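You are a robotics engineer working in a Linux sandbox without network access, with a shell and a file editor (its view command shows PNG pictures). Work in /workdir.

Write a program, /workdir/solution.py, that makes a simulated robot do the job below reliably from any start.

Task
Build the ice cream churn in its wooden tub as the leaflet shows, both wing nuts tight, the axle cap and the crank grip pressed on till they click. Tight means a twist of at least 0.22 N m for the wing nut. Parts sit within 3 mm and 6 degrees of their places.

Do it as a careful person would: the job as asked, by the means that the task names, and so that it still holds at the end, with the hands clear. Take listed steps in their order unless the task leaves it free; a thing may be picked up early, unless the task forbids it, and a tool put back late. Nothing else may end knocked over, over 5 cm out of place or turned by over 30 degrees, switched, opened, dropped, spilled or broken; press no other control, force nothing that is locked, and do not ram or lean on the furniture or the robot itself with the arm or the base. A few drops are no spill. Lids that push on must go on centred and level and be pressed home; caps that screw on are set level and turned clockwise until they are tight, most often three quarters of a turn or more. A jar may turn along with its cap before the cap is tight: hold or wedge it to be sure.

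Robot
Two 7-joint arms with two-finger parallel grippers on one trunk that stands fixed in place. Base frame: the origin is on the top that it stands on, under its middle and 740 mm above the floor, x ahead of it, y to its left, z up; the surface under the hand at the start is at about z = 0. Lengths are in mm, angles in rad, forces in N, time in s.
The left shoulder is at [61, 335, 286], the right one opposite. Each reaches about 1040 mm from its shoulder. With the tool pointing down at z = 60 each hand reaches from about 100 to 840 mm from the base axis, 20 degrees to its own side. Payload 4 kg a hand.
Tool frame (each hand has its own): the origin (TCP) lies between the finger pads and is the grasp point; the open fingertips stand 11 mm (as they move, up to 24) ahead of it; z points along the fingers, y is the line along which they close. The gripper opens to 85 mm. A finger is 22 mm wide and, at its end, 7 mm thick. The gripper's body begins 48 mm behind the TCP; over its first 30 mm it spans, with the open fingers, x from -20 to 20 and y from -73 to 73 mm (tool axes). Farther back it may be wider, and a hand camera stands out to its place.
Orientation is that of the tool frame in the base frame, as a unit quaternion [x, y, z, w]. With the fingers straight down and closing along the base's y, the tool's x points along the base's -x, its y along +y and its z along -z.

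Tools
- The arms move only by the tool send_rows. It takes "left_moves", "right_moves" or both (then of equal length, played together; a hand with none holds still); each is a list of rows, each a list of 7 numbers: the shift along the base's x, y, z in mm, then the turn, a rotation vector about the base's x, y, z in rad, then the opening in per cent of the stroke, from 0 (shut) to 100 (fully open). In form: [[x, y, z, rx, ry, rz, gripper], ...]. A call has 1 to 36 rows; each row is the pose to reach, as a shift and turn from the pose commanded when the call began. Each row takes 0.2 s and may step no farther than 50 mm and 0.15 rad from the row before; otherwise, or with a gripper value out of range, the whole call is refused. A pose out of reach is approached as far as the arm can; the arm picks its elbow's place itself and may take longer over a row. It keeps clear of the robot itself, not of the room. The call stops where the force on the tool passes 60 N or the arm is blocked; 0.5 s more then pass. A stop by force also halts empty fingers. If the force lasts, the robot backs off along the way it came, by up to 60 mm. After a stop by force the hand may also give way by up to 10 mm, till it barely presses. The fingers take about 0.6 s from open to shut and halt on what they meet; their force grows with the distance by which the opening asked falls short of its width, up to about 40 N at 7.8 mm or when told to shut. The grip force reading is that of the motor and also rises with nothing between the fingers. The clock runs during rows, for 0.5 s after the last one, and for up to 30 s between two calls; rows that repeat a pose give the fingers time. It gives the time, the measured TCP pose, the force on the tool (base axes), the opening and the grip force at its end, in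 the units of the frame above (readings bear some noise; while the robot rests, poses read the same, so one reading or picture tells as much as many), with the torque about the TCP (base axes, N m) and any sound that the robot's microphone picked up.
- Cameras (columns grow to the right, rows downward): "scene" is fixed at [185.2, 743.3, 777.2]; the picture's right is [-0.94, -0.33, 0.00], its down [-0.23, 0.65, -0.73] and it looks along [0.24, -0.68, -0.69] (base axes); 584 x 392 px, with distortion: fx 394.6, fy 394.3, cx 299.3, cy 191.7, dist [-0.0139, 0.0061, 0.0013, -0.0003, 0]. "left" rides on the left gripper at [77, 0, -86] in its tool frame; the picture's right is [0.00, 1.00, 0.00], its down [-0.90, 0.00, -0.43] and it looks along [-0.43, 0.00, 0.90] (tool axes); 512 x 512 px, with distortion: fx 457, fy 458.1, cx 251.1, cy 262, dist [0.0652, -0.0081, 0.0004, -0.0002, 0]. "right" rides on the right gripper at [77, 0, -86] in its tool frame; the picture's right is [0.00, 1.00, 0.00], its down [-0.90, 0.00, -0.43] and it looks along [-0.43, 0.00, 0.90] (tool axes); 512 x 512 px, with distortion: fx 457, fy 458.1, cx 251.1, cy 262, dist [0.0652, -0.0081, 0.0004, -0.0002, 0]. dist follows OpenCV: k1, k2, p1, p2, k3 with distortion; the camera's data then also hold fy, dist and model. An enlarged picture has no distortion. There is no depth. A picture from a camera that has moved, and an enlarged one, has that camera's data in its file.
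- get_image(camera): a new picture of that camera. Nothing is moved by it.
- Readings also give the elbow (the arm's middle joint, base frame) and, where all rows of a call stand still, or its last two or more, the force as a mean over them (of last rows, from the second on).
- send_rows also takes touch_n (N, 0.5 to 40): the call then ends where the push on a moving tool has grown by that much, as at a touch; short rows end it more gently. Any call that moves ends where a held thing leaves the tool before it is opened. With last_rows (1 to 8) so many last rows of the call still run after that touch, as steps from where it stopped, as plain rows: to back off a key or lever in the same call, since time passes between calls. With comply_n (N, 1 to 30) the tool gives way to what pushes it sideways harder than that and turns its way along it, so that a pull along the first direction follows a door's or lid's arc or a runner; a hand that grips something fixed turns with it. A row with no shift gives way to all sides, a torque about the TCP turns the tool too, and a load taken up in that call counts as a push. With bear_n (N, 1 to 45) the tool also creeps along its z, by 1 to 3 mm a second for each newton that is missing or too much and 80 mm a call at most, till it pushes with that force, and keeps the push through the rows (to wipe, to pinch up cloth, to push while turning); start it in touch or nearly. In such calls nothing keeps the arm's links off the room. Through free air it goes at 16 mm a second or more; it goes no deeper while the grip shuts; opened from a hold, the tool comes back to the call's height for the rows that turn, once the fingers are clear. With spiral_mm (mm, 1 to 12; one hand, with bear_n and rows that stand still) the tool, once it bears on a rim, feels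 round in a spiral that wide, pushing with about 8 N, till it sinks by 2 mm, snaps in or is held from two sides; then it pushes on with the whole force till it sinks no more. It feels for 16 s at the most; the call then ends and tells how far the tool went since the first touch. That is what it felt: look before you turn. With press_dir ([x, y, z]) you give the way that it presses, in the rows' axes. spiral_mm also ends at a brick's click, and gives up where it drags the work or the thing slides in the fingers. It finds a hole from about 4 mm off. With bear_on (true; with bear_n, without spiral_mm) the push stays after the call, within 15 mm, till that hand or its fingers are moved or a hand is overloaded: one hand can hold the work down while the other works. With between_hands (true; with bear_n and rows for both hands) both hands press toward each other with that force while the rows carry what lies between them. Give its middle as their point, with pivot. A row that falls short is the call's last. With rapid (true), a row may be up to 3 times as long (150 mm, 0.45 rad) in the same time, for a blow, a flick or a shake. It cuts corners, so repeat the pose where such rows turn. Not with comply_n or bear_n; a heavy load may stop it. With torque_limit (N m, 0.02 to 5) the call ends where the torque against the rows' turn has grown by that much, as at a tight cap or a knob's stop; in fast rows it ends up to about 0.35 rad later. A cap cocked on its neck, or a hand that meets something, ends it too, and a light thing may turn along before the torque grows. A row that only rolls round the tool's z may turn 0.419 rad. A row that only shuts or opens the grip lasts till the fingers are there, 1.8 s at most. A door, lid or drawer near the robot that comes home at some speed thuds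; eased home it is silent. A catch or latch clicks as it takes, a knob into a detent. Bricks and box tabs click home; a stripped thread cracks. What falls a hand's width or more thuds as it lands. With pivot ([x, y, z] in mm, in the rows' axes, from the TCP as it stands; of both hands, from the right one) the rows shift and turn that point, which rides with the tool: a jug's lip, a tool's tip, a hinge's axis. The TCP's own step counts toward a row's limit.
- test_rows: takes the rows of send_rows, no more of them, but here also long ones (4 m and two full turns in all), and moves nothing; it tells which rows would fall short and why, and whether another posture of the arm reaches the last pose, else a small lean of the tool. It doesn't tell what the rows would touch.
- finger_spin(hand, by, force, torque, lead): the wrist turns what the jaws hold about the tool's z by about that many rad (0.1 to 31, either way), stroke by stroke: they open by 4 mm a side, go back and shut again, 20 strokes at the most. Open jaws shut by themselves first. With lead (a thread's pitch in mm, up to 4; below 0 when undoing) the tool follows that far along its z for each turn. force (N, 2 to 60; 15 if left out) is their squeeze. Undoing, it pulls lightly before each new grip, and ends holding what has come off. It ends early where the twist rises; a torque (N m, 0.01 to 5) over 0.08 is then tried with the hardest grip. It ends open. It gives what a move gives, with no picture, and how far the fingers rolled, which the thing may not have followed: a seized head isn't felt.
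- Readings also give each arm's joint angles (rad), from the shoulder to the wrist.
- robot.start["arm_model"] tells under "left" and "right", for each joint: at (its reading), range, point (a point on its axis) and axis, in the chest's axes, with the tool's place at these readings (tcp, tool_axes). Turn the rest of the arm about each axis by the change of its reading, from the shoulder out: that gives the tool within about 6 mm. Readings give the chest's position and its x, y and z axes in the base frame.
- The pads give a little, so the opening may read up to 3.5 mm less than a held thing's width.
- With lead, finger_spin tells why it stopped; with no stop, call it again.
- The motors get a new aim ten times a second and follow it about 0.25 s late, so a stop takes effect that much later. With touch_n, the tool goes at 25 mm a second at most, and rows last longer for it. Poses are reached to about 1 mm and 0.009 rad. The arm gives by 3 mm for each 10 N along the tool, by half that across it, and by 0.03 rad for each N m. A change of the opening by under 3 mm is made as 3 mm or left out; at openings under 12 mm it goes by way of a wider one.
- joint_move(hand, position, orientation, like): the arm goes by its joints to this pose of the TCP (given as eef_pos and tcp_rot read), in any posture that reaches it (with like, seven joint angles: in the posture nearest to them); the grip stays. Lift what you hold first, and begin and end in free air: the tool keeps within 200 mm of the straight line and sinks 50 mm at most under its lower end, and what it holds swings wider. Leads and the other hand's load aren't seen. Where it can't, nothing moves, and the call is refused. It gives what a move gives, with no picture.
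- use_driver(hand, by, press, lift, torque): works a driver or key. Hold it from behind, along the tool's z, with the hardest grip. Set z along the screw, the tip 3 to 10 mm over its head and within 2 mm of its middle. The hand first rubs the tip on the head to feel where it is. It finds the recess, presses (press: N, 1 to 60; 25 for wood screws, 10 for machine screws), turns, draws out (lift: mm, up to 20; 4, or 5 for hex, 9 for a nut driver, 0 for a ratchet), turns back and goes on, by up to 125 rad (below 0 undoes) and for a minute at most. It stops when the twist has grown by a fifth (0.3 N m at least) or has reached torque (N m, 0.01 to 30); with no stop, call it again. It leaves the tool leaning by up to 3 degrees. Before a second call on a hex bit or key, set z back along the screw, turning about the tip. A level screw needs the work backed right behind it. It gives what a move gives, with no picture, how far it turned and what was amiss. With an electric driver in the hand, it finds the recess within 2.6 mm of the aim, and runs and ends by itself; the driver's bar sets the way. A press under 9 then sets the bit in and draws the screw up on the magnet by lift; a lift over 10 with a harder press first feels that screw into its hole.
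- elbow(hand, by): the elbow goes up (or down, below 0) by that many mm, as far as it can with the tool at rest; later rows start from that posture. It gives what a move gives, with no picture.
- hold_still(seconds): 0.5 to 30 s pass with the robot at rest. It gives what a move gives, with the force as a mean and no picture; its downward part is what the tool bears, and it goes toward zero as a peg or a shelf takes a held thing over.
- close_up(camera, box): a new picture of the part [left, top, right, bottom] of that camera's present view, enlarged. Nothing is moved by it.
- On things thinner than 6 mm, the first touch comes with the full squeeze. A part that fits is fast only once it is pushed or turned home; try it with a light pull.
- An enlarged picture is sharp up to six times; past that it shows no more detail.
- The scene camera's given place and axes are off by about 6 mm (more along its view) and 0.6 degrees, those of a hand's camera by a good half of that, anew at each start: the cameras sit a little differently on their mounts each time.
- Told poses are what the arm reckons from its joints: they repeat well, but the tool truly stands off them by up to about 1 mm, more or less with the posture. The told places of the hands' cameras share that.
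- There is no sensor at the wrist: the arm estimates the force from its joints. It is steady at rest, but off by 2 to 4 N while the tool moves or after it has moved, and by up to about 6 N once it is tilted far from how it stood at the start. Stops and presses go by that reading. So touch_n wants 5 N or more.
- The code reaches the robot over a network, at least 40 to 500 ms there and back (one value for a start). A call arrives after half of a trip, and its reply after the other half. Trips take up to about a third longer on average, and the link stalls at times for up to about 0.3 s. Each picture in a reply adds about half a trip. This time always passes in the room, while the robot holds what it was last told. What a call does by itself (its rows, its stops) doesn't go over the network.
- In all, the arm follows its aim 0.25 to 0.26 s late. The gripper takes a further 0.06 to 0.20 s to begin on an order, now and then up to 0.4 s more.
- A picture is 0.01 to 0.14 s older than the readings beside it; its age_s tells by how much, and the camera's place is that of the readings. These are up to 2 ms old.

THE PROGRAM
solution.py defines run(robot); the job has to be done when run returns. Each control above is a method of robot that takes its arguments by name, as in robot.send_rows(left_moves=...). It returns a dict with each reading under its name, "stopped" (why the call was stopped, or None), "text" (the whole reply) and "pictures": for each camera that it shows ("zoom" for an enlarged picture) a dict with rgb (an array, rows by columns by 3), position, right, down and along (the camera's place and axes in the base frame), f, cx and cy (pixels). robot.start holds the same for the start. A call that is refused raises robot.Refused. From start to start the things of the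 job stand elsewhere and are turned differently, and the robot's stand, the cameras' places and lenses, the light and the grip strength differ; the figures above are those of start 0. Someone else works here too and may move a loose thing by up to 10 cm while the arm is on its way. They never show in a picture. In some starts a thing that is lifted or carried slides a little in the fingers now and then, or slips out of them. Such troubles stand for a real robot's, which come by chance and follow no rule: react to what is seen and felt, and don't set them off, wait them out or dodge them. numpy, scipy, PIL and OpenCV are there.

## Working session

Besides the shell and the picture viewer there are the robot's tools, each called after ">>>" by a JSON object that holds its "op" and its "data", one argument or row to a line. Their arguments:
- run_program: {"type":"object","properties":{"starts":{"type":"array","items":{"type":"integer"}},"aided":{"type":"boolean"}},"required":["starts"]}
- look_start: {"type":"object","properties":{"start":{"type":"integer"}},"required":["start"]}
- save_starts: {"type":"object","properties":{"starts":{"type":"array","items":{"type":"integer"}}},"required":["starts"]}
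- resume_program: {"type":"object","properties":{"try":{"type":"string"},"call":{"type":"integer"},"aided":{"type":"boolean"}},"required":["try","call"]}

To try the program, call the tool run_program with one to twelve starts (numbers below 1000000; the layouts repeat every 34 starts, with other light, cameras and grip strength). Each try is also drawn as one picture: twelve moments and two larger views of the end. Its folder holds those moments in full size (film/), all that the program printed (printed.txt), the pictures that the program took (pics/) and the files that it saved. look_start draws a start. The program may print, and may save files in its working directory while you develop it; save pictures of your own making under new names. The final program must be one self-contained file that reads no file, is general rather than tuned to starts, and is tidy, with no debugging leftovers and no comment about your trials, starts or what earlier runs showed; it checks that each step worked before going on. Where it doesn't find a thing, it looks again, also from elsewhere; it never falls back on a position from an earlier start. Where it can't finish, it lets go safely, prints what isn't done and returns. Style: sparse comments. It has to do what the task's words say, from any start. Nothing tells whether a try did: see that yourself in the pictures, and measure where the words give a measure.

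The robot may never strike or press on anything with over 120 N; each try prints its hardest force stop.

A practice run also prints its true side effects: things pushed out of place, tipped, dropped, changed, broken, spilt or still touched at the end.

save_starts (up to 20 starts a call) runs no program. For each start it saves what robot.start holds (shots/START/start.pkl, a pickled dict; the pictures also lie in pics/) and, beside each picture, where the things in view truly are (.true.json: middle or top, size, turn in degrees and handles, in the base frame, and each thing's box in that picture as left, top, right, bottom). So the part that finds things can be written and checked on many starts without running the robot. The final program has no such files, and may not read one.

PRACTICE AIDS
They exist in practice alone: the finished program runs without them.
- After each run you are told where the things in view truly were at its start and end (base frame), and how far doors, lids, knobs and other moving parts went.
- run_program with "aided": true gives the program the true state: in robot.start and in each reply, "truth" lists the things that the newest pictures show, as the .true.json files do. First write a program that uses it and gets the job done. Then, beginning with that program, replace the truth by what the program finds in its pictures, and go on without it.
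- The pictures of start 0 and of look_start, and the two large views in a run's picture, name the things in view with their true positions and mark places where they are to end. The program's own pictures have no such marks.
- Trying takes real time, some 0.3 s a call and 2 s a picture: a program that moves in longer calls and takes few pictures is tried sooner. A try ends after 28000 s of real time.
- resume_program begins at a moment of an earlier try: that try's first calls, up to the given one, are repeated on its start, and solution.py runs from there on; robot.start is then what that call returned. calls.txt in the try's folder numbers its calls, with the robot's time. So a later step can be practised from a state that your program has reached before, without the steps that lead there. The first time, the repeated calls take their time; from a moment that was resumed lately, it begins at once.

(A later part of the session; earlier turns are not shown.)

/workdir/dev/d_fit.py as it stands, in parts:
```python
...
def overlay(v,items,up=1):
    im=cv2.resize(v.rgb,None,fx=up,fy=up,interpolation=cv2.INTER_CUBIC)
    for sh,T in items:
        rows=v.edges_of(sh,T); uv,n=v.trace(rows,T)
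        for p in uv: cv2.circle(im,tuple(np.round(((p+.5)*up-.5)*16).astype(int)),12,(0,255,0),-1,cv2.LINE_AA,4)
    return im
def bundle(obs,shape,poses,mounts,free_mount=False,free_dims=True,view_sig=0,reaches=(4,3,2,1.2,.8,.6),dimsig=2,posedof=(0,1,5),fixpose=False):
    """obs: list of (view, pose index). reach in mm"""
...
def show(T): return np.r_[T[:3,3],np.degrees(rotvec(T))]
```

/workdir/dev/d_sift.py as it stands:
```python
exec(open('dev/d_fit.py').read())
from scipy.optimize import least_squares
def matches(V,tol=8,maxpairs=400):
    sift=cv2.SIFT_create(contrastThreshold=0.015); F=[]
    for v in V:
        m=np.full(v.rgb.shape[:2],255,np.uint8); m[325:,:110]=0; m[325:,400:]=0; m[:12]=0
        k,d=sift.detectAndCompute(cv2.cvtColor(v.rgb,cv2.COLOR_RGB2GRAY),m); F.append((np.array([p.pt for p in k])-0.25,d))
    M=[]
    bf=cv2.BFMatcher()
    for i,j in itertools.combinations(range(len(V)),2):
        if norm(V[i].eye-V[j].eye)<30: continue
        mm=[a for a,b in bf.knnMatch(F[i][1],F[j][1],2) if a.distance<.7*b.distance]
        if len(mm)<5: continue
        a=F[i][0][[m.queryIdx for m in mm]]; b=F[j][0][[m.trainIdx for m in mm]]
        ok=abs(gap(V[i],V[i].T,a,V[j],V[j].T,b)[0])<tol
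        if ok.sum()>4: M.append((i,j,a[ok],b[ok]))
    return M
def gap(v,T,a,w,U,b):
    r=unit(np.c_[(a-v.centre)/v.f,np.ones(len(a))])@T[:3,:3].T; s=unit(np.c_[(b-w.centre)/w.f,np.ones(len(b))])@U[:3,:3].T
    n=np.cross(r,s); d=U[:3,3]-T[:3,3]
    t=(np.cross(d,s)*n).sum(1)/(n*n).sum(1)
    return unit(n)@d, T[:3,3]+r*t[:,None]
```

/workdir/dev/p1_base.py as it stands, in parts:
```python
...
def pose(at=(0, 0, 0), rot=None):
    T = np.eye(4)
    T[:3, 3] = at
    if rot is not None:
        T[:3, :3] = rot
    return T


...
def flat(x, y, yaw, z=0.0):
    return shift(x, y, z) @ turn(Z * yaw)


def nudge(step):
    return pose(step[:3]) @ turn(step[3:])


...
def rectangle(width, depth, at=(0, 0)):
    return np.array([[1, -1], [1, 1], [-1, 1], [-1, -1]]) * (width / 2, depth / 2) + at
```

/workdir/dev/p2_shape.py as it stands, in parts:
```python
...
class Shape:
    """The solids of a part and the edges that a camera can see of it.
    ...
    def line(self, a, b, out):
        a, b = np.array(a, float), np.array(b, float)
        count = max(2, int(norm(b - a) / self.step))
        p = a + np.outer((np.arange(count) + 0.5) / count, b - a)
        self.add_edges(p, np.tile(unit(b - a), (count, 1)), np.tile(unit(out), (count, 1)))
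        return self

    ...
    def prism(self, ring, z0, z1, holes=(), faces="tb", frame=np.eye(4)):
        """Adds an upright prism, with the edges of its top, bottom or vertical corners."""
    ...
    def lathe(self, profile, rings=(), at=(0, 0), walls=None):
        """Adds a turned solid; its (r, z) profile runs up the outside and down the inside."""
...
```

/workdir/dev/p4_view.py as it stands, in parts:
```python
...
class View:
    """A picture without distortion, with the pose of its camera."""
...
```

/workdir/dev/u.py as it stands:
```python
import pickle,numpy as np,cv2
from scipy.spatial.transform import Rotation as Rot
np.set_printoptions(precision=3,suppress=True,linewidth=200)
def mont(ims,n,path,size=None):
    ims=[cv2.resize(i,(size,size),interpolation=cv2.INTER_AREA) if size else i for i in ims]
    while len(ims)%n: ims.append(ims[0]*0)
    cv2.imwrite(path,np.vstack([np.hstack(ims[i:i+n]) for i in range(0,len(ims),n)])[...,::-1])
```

>>> {"op": "run_program", "data": {
  "starts": [0]
}}

```text
start 0: the program ran to its end; ended at 128 s after 168 calls; force stops 0; side effects: none; picture: runs/007_start0/film.png
truly, at the start (base frame, mm): freezer block middle [344.0, 179.0, 66.0], turned -44.0 degrees; freezer block middle [521.0, 70.0, 66.0], turned 139.0 degrees; cream can middle [574.0, 232.0, 64.0], turned 108.0 degrees; churn paddle middle [353.0, -324.0, 86.0], turned 41.0 degrees; clear churn cover middle [497.0, 381.0, 11.0], turned -126.0 degrees; churn bridge middle [397.0, -189.0, 26.0], turned -164.0 degrees; brass bush middle [310.0, 238.0, 9.0], turned 68.0 degrees; small gear middle [160.0, 89.0, 5.0], turned -150.0 degrees; large gear middle [124.0, -125.0, 11.0], turned 83.0 degrees; crank arm middle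 [670.0, -255.0, 15.0], turned -89.0 degrees; wing nut middle [412.0, 230.0, 9.0], turned -136.0 degrees; wing nut middle [551.0, -16.0, 9.0], turned 139.0 degrees; axle cap middle [165.0, -213.0, 8.0], turned -150.0 degrees; wooden crank grip middle [259.0, -310.0, 12.0], turned -33.0 degrees; churn tub middle [345.0, 0.0, 90.0], turned -90.0 degrees; leaflet middle [749.0, 36.0, 133.0], turned -90.0 degrees
truly, at the end (base frame, mm): freezer block middle [344.0, 179.0, 66.0], turned -44.0 degrees; freezer block middle [521.0, 70.0, 66.0], turned 139.0 degrees; cream can middle [574.0, 232.0, 64.0], turned 108.0 degrees; clear churn cover middle [497.0, 381.0, 11.0], turned -126.0 degrees; churn bridge middle [397.0, -189.0, 26.0], turned -164.0 degrees; brass bush middle [310.0, 238.0, 9.0], turned 68.0 degrees; small gear middle [160.0, 89.0, 5.0], turned -150.0 degrees; large gear middle [124.0, -125.0, 11.0], turned 83.0 degrees; wing nut middle [412.0, 230.0, 9.0], turned -136.0 degrees; wing nut middle [551.0, -16.0, 9.0], turned 139.0 degrees; axle cap middle [165.0, -213.0, 8.0], turned -150.0 degrees; churn tub middle [345.0, 0.0, 90.0], turned -90.0 degrees
 65.7
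right err [-0.7  0.1 -0.7] [0.002 0.001 0.002] [0.185, 0.855, -1.138, 1.049, 0.351, 1.817, 1.988] [370.1, -281.1, 566.0] None t 68.9
right err [1.4 0.1 0.4] [0.    0.001 0.   ] [0.166, 0.471, -1.223, 1.559, 0.414, 1.433, 1.728] [245.1, -308.9, 663.1] None t 72.7
right err [-0.6  0.   0.6] [ 0.001 -0.006 -0.001] [-0.375, 0.52, -1.78, 1.791, 0.553, 1.414, 2.553] [245.0, -417.0, 654.1] None t 77.4
right err [ 0.1 -0.8 -0.5] [ 0.001 -0.     0.001] [-0.188, 0.084, -0.73, 1.747, -0.07, 1.26, -2.089] [89.1, -342.8, 704.9] None t 88.7
right err [ 0.2  1.2 -0.5] [-0.001  0.003  0.006] [-0.035, 0.457, -0.881, 1.396, 0.246, 1.445, -1.66] [241.0, -343.9, 665.2] None t 92.4
right err [-0.5 -0.6  0.5] [-0.006 -0.004 -0.004] [0.843, 0.709, -0.468, 0.986, 0.456, 1.929, -2.784] [245.0, -131.1, 607.0] None t 96.4
right err [-0.2 -0.6 -0.4] [ 0.002 -0.001  0.   ] [0.569, 0.208, -0.78, 1.785, 0.634, 1.171, -1.576] [134.1, -292.0, 697.9] None t 101.3
right err [0.5 0.1 0.4] [ 0.005 -0.006  0.002] [-0.541, 0.656, -1.721, 1.84, 0.527, 1.012, 0.304] [270.0, -470.0, 622.9] None t 106.2
right err [-0.4  0.5 -0.5] [-0.008 -0.001  0.002] [0.143, 0.759, -1.478, 1.429, 0.67, 1.534, 0.688] [343.9, -300.1, 595.9] None t 109.8
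right err [ 0.7  0.2 -0.1] [ 0.005  0.005 -0.005] [0.145, 1.03, -1.538, 1.038, 0.625, 1.927, 1.77] [415.0, -290.0, 508.0] None t 113.7
right err [-0.4 -1.1  0.2] [-0.006 -0.01  -0.006] [0.12, 0.738, -1.58, 1.344, 0.764, 1.751, 1.595] [338.1, -308.0, 601.1] None t 116.4
[0.5, 0, 0] [344.2, -0.2, 350.4] [0.002, 1.0, -0.003, 0.004] [0.3, -1.4, 1.2]
[0.5, 0, 0] [345.3, -0.2, 350.1] [0.002, 1.0, -0.003, 0.004] [0.0, -1.4, 1.3]
[0.5, 0, 0] [346.6, -0.5, 350.2] [0.002, 1.0, -0.003, 0.004] [-0.2, -1.4, 1.2]
[-0.5, 0, 0] [345.6, -0.9, 349.9] [0.002, 1.0, -0.003, 0.004] [0.0, -1.6, 1.3]
[-0.5, 0, 0] [345.7, -0.8, 350.0] [0.002, 1.0, -0.003, 0.004] [0.3, -1.6, 1.4]
[-0.5, 0, 0] [344.1, -0.3, 351.1] [0.002, 1.0, -0.003, 0.004] [0.2, -1.7, 1.2]
[0, 0.3, 0] [344.2, -0.4, 351.0] [0.002, 1.0, -0.003, 0.004] [0.3, -1.7, 1.2]
[0, 0.3, 0] [344.2, -0.4, 351.0] [0.002, 1.0, -0.003, 0.004] [0.2, -1.7, 1.1]
[0, 0.3, 0] [344.2, -0.4, 351.0] [0.002, 1.0, -0.003, 0.004] [0.3, -1.7, 1.2]
[0, 0, 0] [344.2, -0.4, 351.0] [0.002, 1.0, -0.003, 0.004] [0.4, -1.8, 1.3]
[0, 0, 0] [344.2, -0.4, 351.0] [0.002, 1.0, -0.003, 0.004] [0.2, -1.9, 1.2]
[0, 0, -1] [344.2, 0.2, 349.5] [0.002, 1.0, -0.003, 0.004] [0.0, -1.7, 1.2]
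[0, 0, -1] [344.2, 0.3, 348.5] [0.002, 1.0, -0.003, 0.004] [0.5, -1.6, 1.2]
```

```bash
cd /workdir; cat > dev/t.py <<'E'
exec(open('dev/d_fit.py').read())
L=pickle.load(open('runs/007_start0/log.pkl','rb'))
P=[l for l in L if l['tag']=='pocket']; S=[l for l in L if l['tag']=='stud']; Tt=[l for l in L if l['tag']=='tub']
mont([P[0]['zoom']['rgb'],P[1]['zoom']['rgb'],Tt[2]['zoom']['rgb'],S[4]['zoom']['rgb'],S[7]['zoom']['rgb'],Tt[0]['zoom']['rgb']],3,'pics/m.png')
E
python3 dev/t.py
```

```text
(no output)
```

View /workdir/pics/m.png

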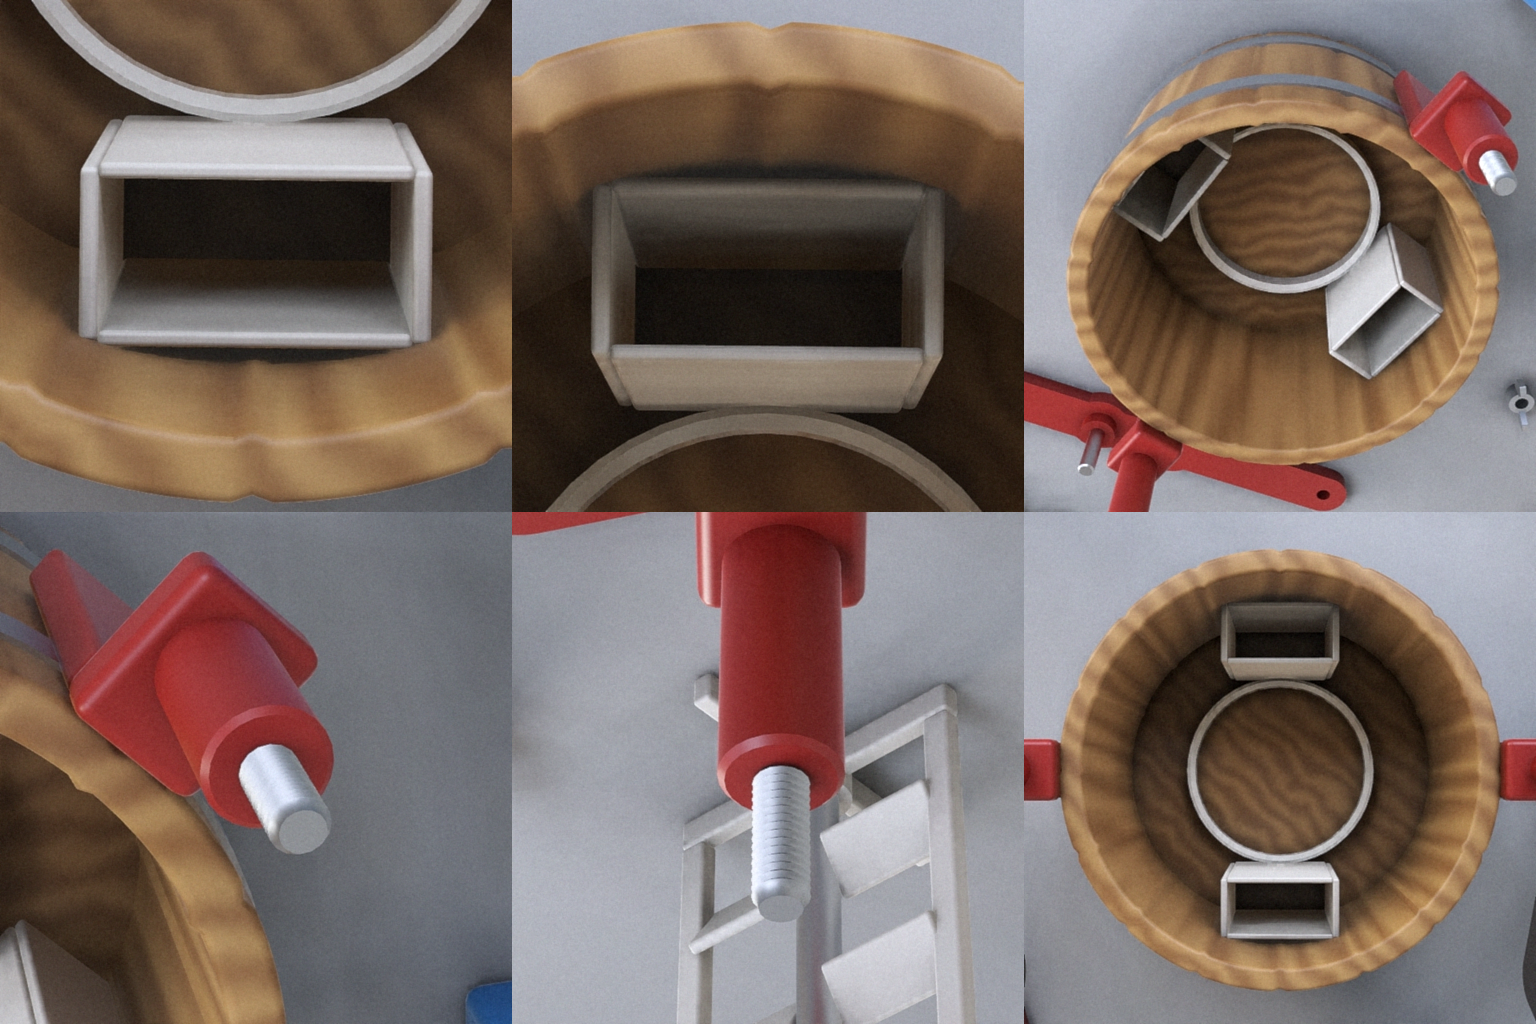

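```bash
cd /workdir; cat > dev/t.py <<'E'
exec(open('dev/d_sift.py').read())
L=pickle.load(open('runs/007_start0/log.pkl','rb'))
out={}
for h in HANDS:
    Ls=[l for l in L if l['hand']==h and l['tag']=='tub']
    V=[View(l['zoom'],hand=h) for l in Ls]
    M=matches(V); print(h,len(M),sum(len(m[2]) for m in M))
    for mode in ('cam','tcp','free'):
        base=[v.told.copy() for v in V]
        if mode=='tcp':
            Ct=np.c_[[0,1,0],[-.9026,0,-.4305],[-.4305,0,.9026]]
            for B,l in zip(base,Ls): B[:3,3]=np.array(l['st'][h+'_eef_pos'])+B[:3,:3]@Ct.T@[77,0,-86]
        def Ts(x): return [(pose(x[6+3*i:9+3*i]) if mode=='free' else np.eye(4))@B@nudge(x[:6]*[1,1,1,.01,.01,.01]) for i,B in enumerate(base)]
        def res(x):
            T=Ts(x); return np.concatenate([gap(V[i],T[i],a,V[j],T[j],b)[0] for i,j,a,b in M]+[x[:6]*.02])
        if mode=='free':
            x=np.r_[x0,np.zeros(3*len(V))]
            for it in range(10):
                f=res(x); J=np.stack([(res(x+1e-3*e)-f)/1e-3 for e in np.eye(len(x))],1); w=1/(1+(f/.3)**2)**2
                pr=np.r_[np.full(6,1e-3),np.full(len(x)-6,2.)]
                x=x-np.linalg.solve(J.T@(J*w[:,None])+np.diag(pr),J.T@(w*f)+pr*x)
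            print(mode,x[:6],np.median(abs(f))); print(x[6:].reshape(-1,3).T)
        else:
            r=least_squares(res,np.zeros(6),loss='cauchy',f_scale=.4); x=r.x
            print(mode,x,np.median(abs(r.fun)))
            if mode=='cam': x0=x; out[h]=nudge(x[:6]*[1,1,1,.01,.01,.01])
        T=Ts(x); P=np.concatenate([gap(V[i],T[i],a,V[j],T[j],b)[1] for i,j,a,b in M]); rr=np.hypot(P[:,0]-345,P[:,1])
        print('floor z',np.median(P[rr<44,2]),'rim z',np.median(P[(rr>85)&(rr<92)&(P[:,2]>90),2]))
pickle.dump(out,open('dev/mount0.pkl','wb'))
E
python3 dev/t.py
```

```text
left 30 943
cam [ 1.25  1.   19.35  0.05 -0.46 -0.39] 0.42311211737145377
floor z 14.435525085755671 rim z 111.95604415968319
tcp [ 0.87  0.95 18.72 -0.   -0.39 -0.54] 0.5110163457947985
floor z 14.94786376999295 rim z 112.46930580602645
free [ 1.12  0.64  4.65 -0.05 -0.43 -0.22] 0.3830716225584599
[[ 0.02 -0.06 -0.07  0.12 -0.08  0.01  0.15  0.   -0.09]
 [-0.1   0.13 -0.18 -0.09  0.21 -0.05 -0.12  0.17  0.04]
 [-0.   -0.12  0.02 -0.01 -0.06 -0.    0.1   0.05  0.03]]
floor z 12.132757520307422 rim z 113.53035789482408
right 27 773
cam [ 2.42 -1.73  8.55  0.41  0.39 -0.21] 0.3433307106286824
floor z 15.896083965770003 rim z 114.16209339692705
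tcp [ 1.57 -0.41 28.59  0.64  0.55  0.42] 0.48726755338076305
floor z 18.45007639403792 rim z 116.69736728837205
free [ 2.65 -1.34 -0.48  0.54  0.36 -0.43] 0.28356062164230167
[[ 0.04 -0.2   0.08  0.04 -0.03  0.06 -0.1   0.18 -0.07]
 [-0.04  0.08  0.14 -0.04  0.02 -0.04  0.01  0.02 -0.15]
 [ 0.15 -0.19 -0.01 -0.07  0.03  0.01  0.01  0.06  0.01]]
floor z 14.129114580820783 rim z 115.48177433459216
```

```bash
cd /workdir; cat > dev/p3_parts.py <<'E'
def make_tub():
    s = Shape(2.0)
    s.lathe([(0, 0), (90, 0), (93, 114), (85, 114), (82, 12), (0, 12)], walls=())
    s.lathe([(51, 12), (51, 20), (48, 20), (47, 19), (47, 12)], rings=(1, 3), walls=())
    for side in (1, -1):
        at = (0, 66 * side)
        s.prism(rectangle(55, 29, at), 12, 80, [rectangle(50, 24, at)], "t")
        at = (112 * side, 0)
        s.prism(rectangle(32, 26, (108 * side, 0)), 108, 120, faces="")
        s.lathe([(0, 120), (9, 120), (9, 156), (8, 157), (0, 157)], at=at,rings=(2,))
        s.lathe([(0, 157), (4, 157), (4, 178), (3, 180), (0, 180)], rings=(3,), at=at,walls=(1,))
    return s
E
cat > dev/t.py <<'E'
exec(open('dev/d_fit.py').read())
L=pickle.load(open('runs/007_start0/log.pkl','rb'))
tub=make_tub(); T=flat(345,0,-PI/2)
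V=[View(l['zoom'],hand=l['hand']) for l in L]
mounts={'left':nudge(np.array([1.1,.6,0,0,-.004,-.003])),'right':nudge(np.array([2.6,-1.3,0,.005,.004,-.003]))}
poses=[T]
vs=bundle([(v,0) for v in V],tub,poses,mounts,True,True,0.3,reaches=(5,4,3,2,2,1.5,1.5,1,1,1,.7,.7),fixpose=True,dimsig=4)
print(show(mounts['left']),show(mounts['right']))
mont([overlay(V[i],[(tub,T)]) for i in (6,7,27)],3,'pics/m.png')
print(vs[::3].T)
E
python3 dev/t.py
```

```text
 g0 lo[-50.9 -50.9  20. ] hi[50.9 50.9 20. ] n=2809 w=0.98 dout=-0.07 dz=4.22 mad=0.15
 g1 lo[-46.9 -46.9  19. ] hi[46.9 46.9 19. ] n=2627 w=0.99 dout=-0.78 dz=3.21 mad=0.19
 g2 lo[-27.5  51.5  80. ] hi[27.5 80.5 80. ] n=1560 w=0.89 dout=-1.30 dz=-1.46 mad=0.17
 g3 lo[-25.  54.  80.] hi[25. 78. 80.] n=1405 w=0.90 dout=-1.19 dz=-1.45 mad=0.16
 g4 lo[103.1  -8.9 156. ] hi[120.9   8.9 156. ] n=535 w=0.88 dout=-0.03 dz=2.62 mad=0.12
 g5 lo[112.4  -9.  121. ] hi[112.4   9.  155. ] n=818 w=0.96 dout=-0.04 dz=-0.00 mad=0.11
 g6 lo[109.1  -2.9 180. ] hi[114.9   2.9 180. ] n=352 w=0.83 dout=0.03 dz=-0.40 mad=0.14
 g7 lo[112.1  -4.  158. ] hi[112.1   4.  177. ] n=402 w=0.95 dout=0.02 dz=0.00 mad=0.07
 g8 lo[-27.5 -80.5  80. ] hi[ 27.5 -51.5  80. ] n=1516 w=0.90 dout=-1.50 dz=-1.51 mad=0.24
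 g9 lo[-25. -78.  80.] hi[ 25. -54.  80.] n=1370 w=0.90 dout=-0.99 dz=-1.47 mad=0.23
 g10 lo[-120.9   -8.9  156. ] hi[-103.1    8.9  156. ] n=531 w=0.93 dout=-0.08 dz=2.92 mad=0.11
 g11 lo[-111.8   -9.   121. ] hi[-111.8    9.   155. ] n=818 w=0.97 dout=-0.04 dz=0.00 mad=0.09
 g12 lo[-114.9   -2.9  180. ] hi[-109.1    2.9  180. ] n=352 w=0.84 dout=-0.02 dz=-0.10 mad=0.12
 g13 lo[-112.   -4.  158.] hi[-112.    4.  177.] n=400 w=0.95 dout=0.01 dz=0.00 mad=0.09
mad 0.1571238974261493
[ 0.83 -0.71  0.56 -0.24 -0.22 -0.13] [ 2.45 -2.02 -4.33  0.22  0.22 -0.15]
[[-1.05  0.46  0.4  -0.69 -1.46 -1.03 -0.96 -1.17 -0.51 -1.37  0.5  -0.01  0.32  0.26  0.27  0.14 -0.04  0.6   0.27 -0.13]
 [ 0.76  0.84  0.16 -0.51  0.52  0.79  0.43  0.62  0.92  0.6  -0.2  -0.16 -0.3  -0.21 -0.14 -0.23 -0.22 -0.16 -0.27  0.16]
 [-0.35  0.29  0.03 -0.1   0.67 -0.34 -0.13 -0.18  0.14 -0.26 -0.09 -0.07 -0.17 -0.32 -0.28 -0.11 -0.11 -0.07  0.05  0.04]]
```

View /workdir/pics/m.png

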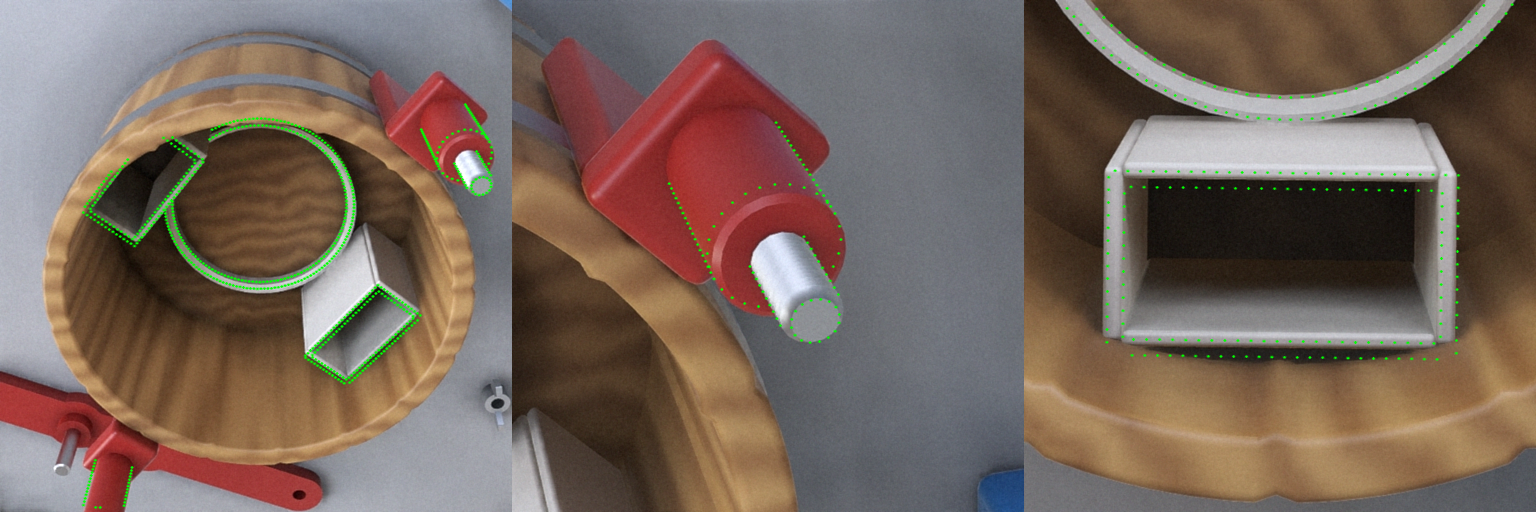

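```bash
cd /workdir; cat > dev/p3_parts.py <<'E'
def make_tub():
    s = Shape(2.0)
    s.lathe([(0, 0), (90, 0), (93, 114), (85, 114), (82, 12), (0, 12)], walls=())
    s.lathe([(51, 12), (51, 24), (47.5, 24), (46.5, 23), (46.5, 12)], rings=(1, 2,3), walls=())
    for side in (1, -1):
        at = (0, 64 * side)
        s.prism(rectangle(54, 28, at), 12, 79, [rectangle(49, 23, at)], "")
        for w,d,o in ((27.4,14.4,1),(24.4,11.4,-1)):
            for k in (1,-1):
                s.line((-24,at[1]+k*d,79),(24,at[1]+k*d,79),Y*k*o)
                s.line((k*w,at[1]-11,79),(k*w,at[1]+11,79),X*k*o)
        at = (112 * side, 0)
        s.prism(rectangle(32, 26, (108 * side, 0)), 108, 120, faces="")
        s.lathe([(0, 120), (9, 120), (9, 159), (8, 160), (0, 160)], at=at,rings=(2,))
        s.lathe([(0, 160), (4, 160), (4, 178.5), (3, 180), (0, 180)], rings=(3,), at=at,walls=(1,))
    return s
E
cat > dev/t.py <<'E'
exec(open('dev/d_fit.py').read())
L=pickle.load(open('runs/007_start0/log.pkl','rb'))
tub=make_tub(); 
V=[View(l['zoom'],hand=l['hand']) for l in L]
mounts={'left':nudge(np.r_[.83,-.71,.56,np.radians([-.24,-.22,-.13])]),'right':nudge(np.r_[2.45,-2.02,-4.33,np.radians([.22,.22,-.15])])}
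poses=[flat(345.7,-.5,-PI/2),flat(345,0,-PI/2)]
vs=bundle([(v,int(v.hand=='right')) for v in V],tub,poses,mounts,True,True,0.1,reaches=(2,1.5,1.5,1,1,1,.7,.7,.7,.5,.5),dimsig=2)
print(show(mounts['left']),show(mounts['right']),show(poses[0]),show(poses[1]))
mont([overlay(V[i],[(tub,poses[0])]) for i in (6,28,27)],3,'pics/m.png')
print(vs[::3].T)
pickle.dump(mounts,open('dev/mount0.pkl','wb'))
E
python3 dev/t.py
```

```text
 g0 lo[-50.9 -50.9  24. ] hi[50.9 50.9 24. ] n=2541 w=0.98 dout=0.38 dz=-1.86 mad=0.10
 g1 lo[-47.4 -47.4  24. ] hi[47.4 47.4 24. ] n=2717 w=0.99 dout=0.75 dz=-4.08 mad=0.19
 g2 lo[-46.4 -46.4  23. ] hi[46.4 46.4 23. ] n=2650 w=0.99 dout=0.25 dz=-3.07 mad=0.19
 g3 lo[-23.   78.4  79. ] hi[23.  78.4 79. ] n=450 w=0.96 dout=1.92 dz=-3.78 mad=0.14
 g4 lo[27.4 54.  79. ] hi[27.4 74.  79. ] n=216 w=0.99 dout=0.86 dz=-4.00 mad=0.07
 g5 lo[-23.   49.6  79. ] hi[23.  49.6 79. ] n=480 w=0.64 dout=-0.32 dz=2.34 mad=0.20
 g6 lo[-27.4  54.   79. ] hi[-27.4  74.   79. ] n=216 w=0.99 dout=0.89 dz=-4.39 mad=0.07
 g7 lo[-23.   75.4  79. ] hi[23.  75.4 79. ] n=464 w=0.92 dout=-2.57 dz=-4.44 mad=0.17
 g8 lo[24.4 54.  79. ] hi[24.4 74.  79. ] n=217 w=0.83 dout=-0.45 dz=1.92 mad=0.23
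 g9 lo[-23.   52.6  79. ] hi[23.  52.6 79. ] n=480 w=1.00 dout=0.98 dz=-3.68 mad=0.12
 g10 lo[-24.4  54.   79. ] hi[-24.4  74.   79. ] n=217 w=0.90 dout=-0.66 dz=-0.22 mad=0.19
 g11 lo[103.1  -8.9 159. ] hi[120.9   8.9 159. ] n=528 w=0.91 dout=-0.01 dz=-0.08 mad=0.13
 g12 lo[112.4  -9.  121. ] hi[112.4   9.  158. ] n=901 w=0.97 dout=-0.01 dz=-0.00 mad=0.11
 g13 lo[109.1  -2.9 180. ] hi[114.9   2.9 180. ] n=352 w=0.86 dout=0.09 dz=0.08 mad=0.17
 g14 lo[112.1  -4.  161. ] hi[112.1   4.  177.5] n=360 w=0.96 dout=0.04 dz=-0.00 mad=0.09
 g15 lo[-23.  -49.6  79. ] hi[ 23.  -49.6  79. ] n=481 w=0.90 dout=-1.99 dz=-2.24 mad=0.25
 g16 lo[ 27.4 -74.   79. ] hi[ 27.4 -54.   79. ] n=216 w=0.99 dout=0.82 dz=-4.14 mad=0.09
 g17 lo[-23.  -78.4  79. ] hi[ 23.  -78.4  79. ] n=413 w=0.95 dout=0.44 dz=2.21 mad=0.22
 g18 lo[-27.4 -74.   79. ] hi[-27.4 -54.   79. ] n=216 w=0.99 dout=0.88 dz=-4.40 mad=0.12
 g19 lo[-23.  -52.6  79. ] hi[ 23.  -52.6  79. ] n=480 w=0.95 dout=0.33 dz=1.78 mad=0.19
 g20 lo[ 24.4 -74.   79. ] hi[ 24.4 -54.   79. ] n=218 w=0.86 dout=-0.53 dz=-0.12 mad=0.25
 g21 lo[-23.  -75.4  79. ] hi[ 23.  -75.4  79. ] n=467 w=0.83 dout=-0.78 dz=2.10 mad=0.42
 g22 lo[-24.4 -74.   79. ] hi[-24.4 -54.   79. ] n=218 w=0.86 dout=-0.37 dz=0.29 mad=0.29
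 g23 lo[-120.9   -8.9  159. ] hi[-103.1    8.9  159. ] n=526 w=0.93 dout=-0.03 dz=-0.13 mad=0.13
 g24 lo[-111.8   -9.   121. ] hi[-111.8    9.   158. ] n=899 w=0.97 dout=0.01 dz=0.00 mad=0.10
 g25 lo[-114.9   -2.9  180. ] hi[-109.1    2.9  180. ] n=352 w=0.84 dout=-0.00 dz=-0.00 mad=0.14
 g26 lo[-112.   -4.  161.] hi[-112.     4.   177.5] n=360 w=0.94 dout=0.04 dz=-0.00 mad=0.13
mad 0.15088333849962748
[ 0.22  0.87 -0.76 -0.02 -0.1  -0.34] [ 2.89 -1.29 -5.54  0.35  0.17  0.16] [346.04  -0.69  -0.     0.    -0.   -89.78] [344.86   0.7    0.     0.    -0.   -90.26]
[[-0.1   0.1   0.03  0.09 -0.15 -0.07  0.1  -0.01 -0.09 -0.06  0.09 -0.04  0.03  0.01  0.04  0.07 -0.08  0.13 -0.03 -0.07]
 [-0.03  0.09 -0.15 -0.16  0.06  0.07 -0.05 -0.02  0.13  0.06 -0.02  0.05 -0.02 -0.01 -0.   -0.04  0.01  0.    0.01 -0.  ]
 [ 0.01  0.03  0.06  0.1   0.03  0.    0.02  0.01  0.   -0.01 -0.01 -0.   -0.01 -0.02 -0.03 -0.01  0.01  0.   -0.01  0.01]]
```

View /workdir/pics/m.png

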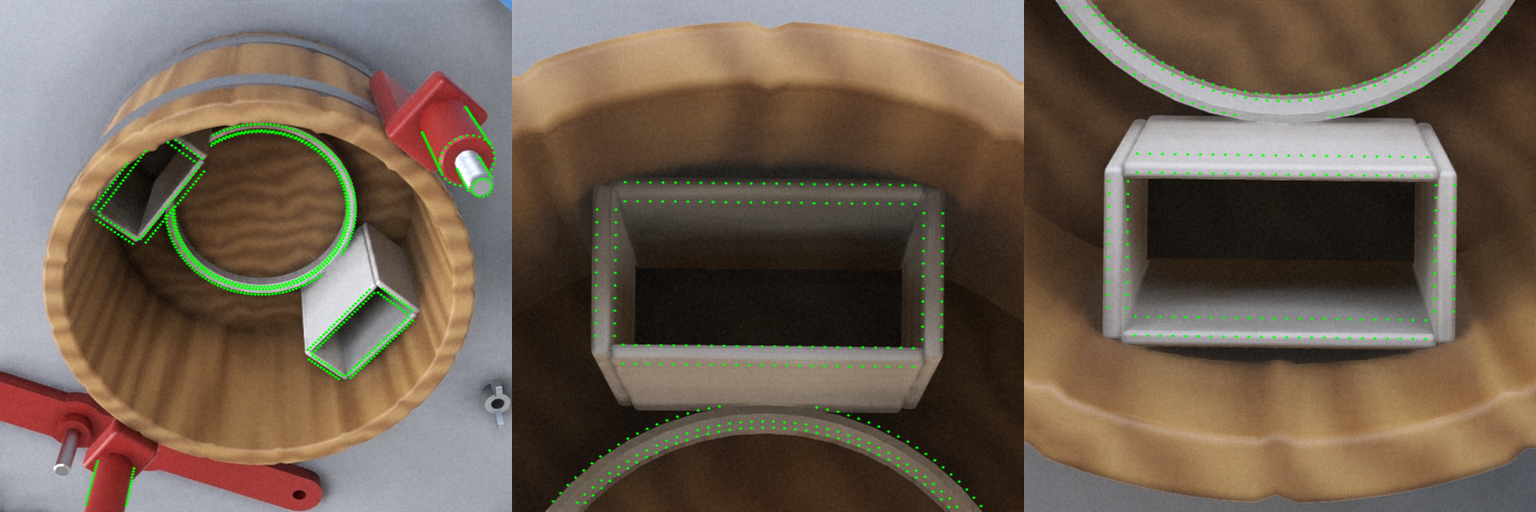

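```bash
cd /workdir; cat > dev/p3_parts.py <<'E'
def make_tub():
    s = Shape(2.0)
    s.lathe([(0, 0), (90, 0), (93, 114), (85, 114), (82, 12), (0, 12)], walls=())
    s.lathe([(51.3, 12), (51.3, 22), (48, 22), (46.8, 20.8), (46.8, 12)], rings=(1,3), walls=())
    for side in (1, -1):
        at = (0, 66 * side)
        s.prism(rectangle(56.4, 28.8, at), 12, 75, [rectangle(51, 24, at)], "")
        for w,d,o in ((28.2,14.5,1),(25.3,12.2,-1)):
            for k in (1,-1):
                s.line((-24,at[1]+k*d,75),(24,at[1]+k*d,75),Y*k*o)
                s.line((k*w,at[1]-11,75),(k*w,at[1]+11,75),X*k*o)
        at = (112 * side, 0)
        s.prism(rectangle(32, 26, (108 * side, 0)), 108, 120, faces="")
        s.lathe([(0, 120), (9, 120), (9, 159), (8, 160), (0, 160)], at=at,rings=(2,))
        s.lathe([(0, 160), (4, 160), (4, 178.5), (3, 180), (0, 180)], rings=(3,), at=at,walls=(1,))
    return s
E
cat > dev/t.py <<'E'
exec(open('dev/d_fit.py').read())
L=pickle.load(open('runs/007_start0/log.pkl','rb'))
tub=make_tub(); 
Ct=np.c_[[0,1,0],[-.9026,0,-.4305],[-.4305,0,.9026]]
for mode in ('cam','tcp'):
  V=[View(l['zoom'],hand=l['hand']) for l in L]
  if mode=='tcp':
    for v,l in zip(V,L): v.told[:3,3]=np.array(l['st'][v.hand+'_eef_pos'])+v.told[:3,:3]@Ct.T@[76.8,0,-84.8 if v.hand=='left' else -86.6]
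  mounts=pickle.load(open('dev/mount0.pkl','rb'))
  poses=[flat(345.7,-.5,-PI/2),flat(345,0,-PI/2)]
  obs=[(v,int(v.hand=='right')) for v in V]
  vs=bundle(obs,tub,poses,mounts,True,False,0,reaches=(2,1.5,1,.7,.7,.7),dimsig=1)
  print(show(mounts['left']),show(mounts['right']),show(poses[0]),show(poses[1]))
  vs=bundle(obs,tub,poses,mounts,True,mode=='cam',1,reaches=(1,.7,.7,.7),dimsig=1)
  print(show(mounts['left']),show(mounts['right']),show(poses[0]),show(poses[1]))
  print(vs[::3].T)
  if mode=='cam': pickle.dump(mounts,open('dev/mount0b.pkl','wb'))
E
python3 dev/t.py
```

```text
mad 0.20681723818810485
[ 0.19  0.37 -0.84 -0.1  -0.1  -0.29] [ 2.8  -1.29 -5.82  0.35  0.19  0.14] [345.98  -0.69  -0.     0.    -0.   -89.83] [344.82   0.67  -0.     0.    -0.   -90.24]
 g0 lo[-51.2 -51.2  22. ] hi[51.2 51.2 22. ] n=2837 w=0.97 dout=0.08 dz=0.16 mad=0.07
 g1 lo[-46.7 -46.7  20.8] hi[46.7 46.7 20.8] n=2651 w=0.99 dout=-0.02 dz=-0.79 mad=0.18
 g2 lo[-23.   80.5  75. ] hi[23.  80.5 75. ] n=432 w=1.00 dout=-0.03 dz=-0.32 mad=0.06
 g3 lo[28.2 56.  75. ] hi[28.2 76.  75. ] n=214 w=1.00 dout=0.01 dz=0.05 mad=0.05
 g4 lo[-23.   51.5  75. ] hi[23.  51.5 75. ] n=480 w=0.68 dout=0.47 dz=-0.85 mad=0.09
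 g5 lo[-28.2  56.   75. ] hi[-28.2  76.   75. ] n=214 w=0.99 dout=0.11 dz=-0.17 mad=0.06
 g6 lo[-23.   78.2  75. ] hi[23.  78.2 75. ] n=442 w=0.94 dout=0.11 dz=-0.87 mad=0.08
 g7 lo[25.3 56.  75. ] hi[25.3 76.  75. ] n=215 w=0.94 dout=0.02 dz=-0.28 mad=0.09
 g8 lo[-23.   53.8  75. ] hi[23.  53.8 75. ] n=480 w=1.00 dout=-0.18 dz=-0.13 mad=0.09
 g9 lo[-25.3  56.   75. ] hi[-25.3  76.   75. ] n=215 w=0.97 dout=-0.07 dz=-0.07 mad=0.08
 g10 lo[103.1  -8.9 159. ] hi[120.9   8.9 159. ] n=528 w=0.92 dout=-0.02 dz=0.18 mad=0.04
 g11 lo[112.4  -9.  121. ] hi[112.4   9.  158. ] n=900 w=0.97 dout=-0.01 dz=-0.00 mad=0.07
 g12 lo[109.1  -2.9 180. ] hi[114.9   2.9 180. ] n=352 w=0.87 dout=0.02 dz=0.29 mad=0.06
 g13 lo[112.1  -4.  161. ] hi[112.1   4.  177.5] n=362 w=0.96 dout=0.03 dz=0.00 mad=0.04
 g14 lo[-23.  -51.5  75. ] hi[ 23.  -51.5  75. ] n=482 w=0.91 dout=-0.12 dz=0.80 mad=0.21
 g15 lo[ 28.2 -76.   75. ] hi[ 28.2 -56.   75. ] n=211 w=0.99 dout=-0.01 dz=-0.15 mad=0.06
 g16 lo[-23.  -80.5  75. ] hi[ 23.  -80.5  75. ] n=391 w=0.97 dout=-0.11 dz=0.14 mad=0.17
 g17 lo[-28.2 -76.   75. ] hi[-28.2 -56.   75. ] n=212 w=0.99 dout=0.10 dz=-0.28 mad=0.09
 g18 lo[-23.  -53.8  75. ] hi[ 23.  -53.8  75. ] n=480 w=1.00 dout=0.08 dz=0.12 mad=0.08
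 g19 lo[ 25.3 -76.   75. ] hi[ 25.3 -56.   75. ] n=213 w=0.93 dout=0.07 dz=-0.34 mad=0.12
 g20 lo[-23.  -78.2  75. ] hi[ 23.  -78.2  75. ] n=410 w=0.86 dout=-0.24 dz=2.72 mad=0.23
 g21 lo[-25.3 -76.   75. ] hi[-25.3 -56.   75. ] n=213 w=0.96 dout=0.06 dz=-0.17 mad=0.13
 g22 lo[-120.9   -8.9  159. ] hi[-103.1    8.9  159. ] n=526 w=0.94 dout=-0.03 dz=-0.19 mad=0.04
 g23 lo[-111.8   -9.   121. ] hi[-111.8    9.   158. ] n=899 w=0.97 dout=0.00 dz=0.00 mad=0.07
 g24 lo[-114.9   -2.9  180. ] hi[-109.1    2.9  180. ] n=352 w=0.85 dout=-0.01 dz=-0.06 mad=0.04
 g25 lo[-112.   -4.  161.] hi[-112.     4.   177.5] n=360 w=0.94 dout=0.05 dz=0.00 mad=0.05
mad 0.08479369178259094
[ 0.51  0.98 -0.85  0.01 -0.15 -0.36] [ 2.73 -1.64 -5.64  0.31  0.2   0.06] [346.03  -0.63  -0.     0.    -0.   -89.77] [344.86   0.77  -0.     0.    -0.   -90.19]
[[-0.16  0.27  0.25  0.15 -0.17 -0.16  0.08 -0.07 -0.2  -0.57  0.4  -0.43  0.09  0.13  0.34  0.13 -0.27  0.3   0.01 -0.35]
 [ 0.07  0.3  -0.37 -0.38  0.2   0.15 -0.02  0.11  0.35  0.39 -0.2  -0.06 -0.28 -0.16 -0.17 -0.    0.06 -0.12 -0.06  0.1 ]
 [ 0.07 -0.45 -0.22 -0.02  0.31  0.01  0.47  0.23 -0.04 -0.16 -0.14 -0.09 -0.15 -0.21  0.06 -0.12 -0.07 -0.04 -0.05 -0.25]]
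mad 0.24916914973363108
[ 0.07  0.87 -0.98 -0.07 -0.09 -0.26] [ 1.88 -2.09 -5.64  0.24  0.34 -0.19] [345.24  -0.29  -0.    -0.    -0.   -89.84] [345.63  -0.54   0.     0.    -0.   -89.9 ]
mad 0.13045459440351928
[ 0.25  1.17 -0.93 -0.02 -0.12 -0.41] [ 2.84 -1.88 -5.87  0.28  0.18  0.06] [345.2   -0.3   -0.    -0.    -0.   -89.73] [345.59  -0.44  -0.     0.    -0.   -90.16]
[[ 0.72  0.53  0.1   0.04  0.15 -0.37  0.05 -0.26 -0.05 -0.32  0.21 -0.26  0.03 -0.23 -0.21  0.24 -0.06 -0.04  0.03 -0.44]
 [ 0.18  0.23 -0.2  -0.23  0.51  0.34 -0.31 -0.37  0.02 -0.19 -0.28 -0.19 -0.03 -0.02 -0.47 -0.14  0.06  0.36 -0.35 -0.14]
 [-0.01  0.12  0.13  0.17  0.86 -0.08  0.04  0.1   0.05 -0.25 -0.1  -0.07  0.02 -0.21 -0.07 -0.25 -0.09  0.09  0.06 -0.16]]
```

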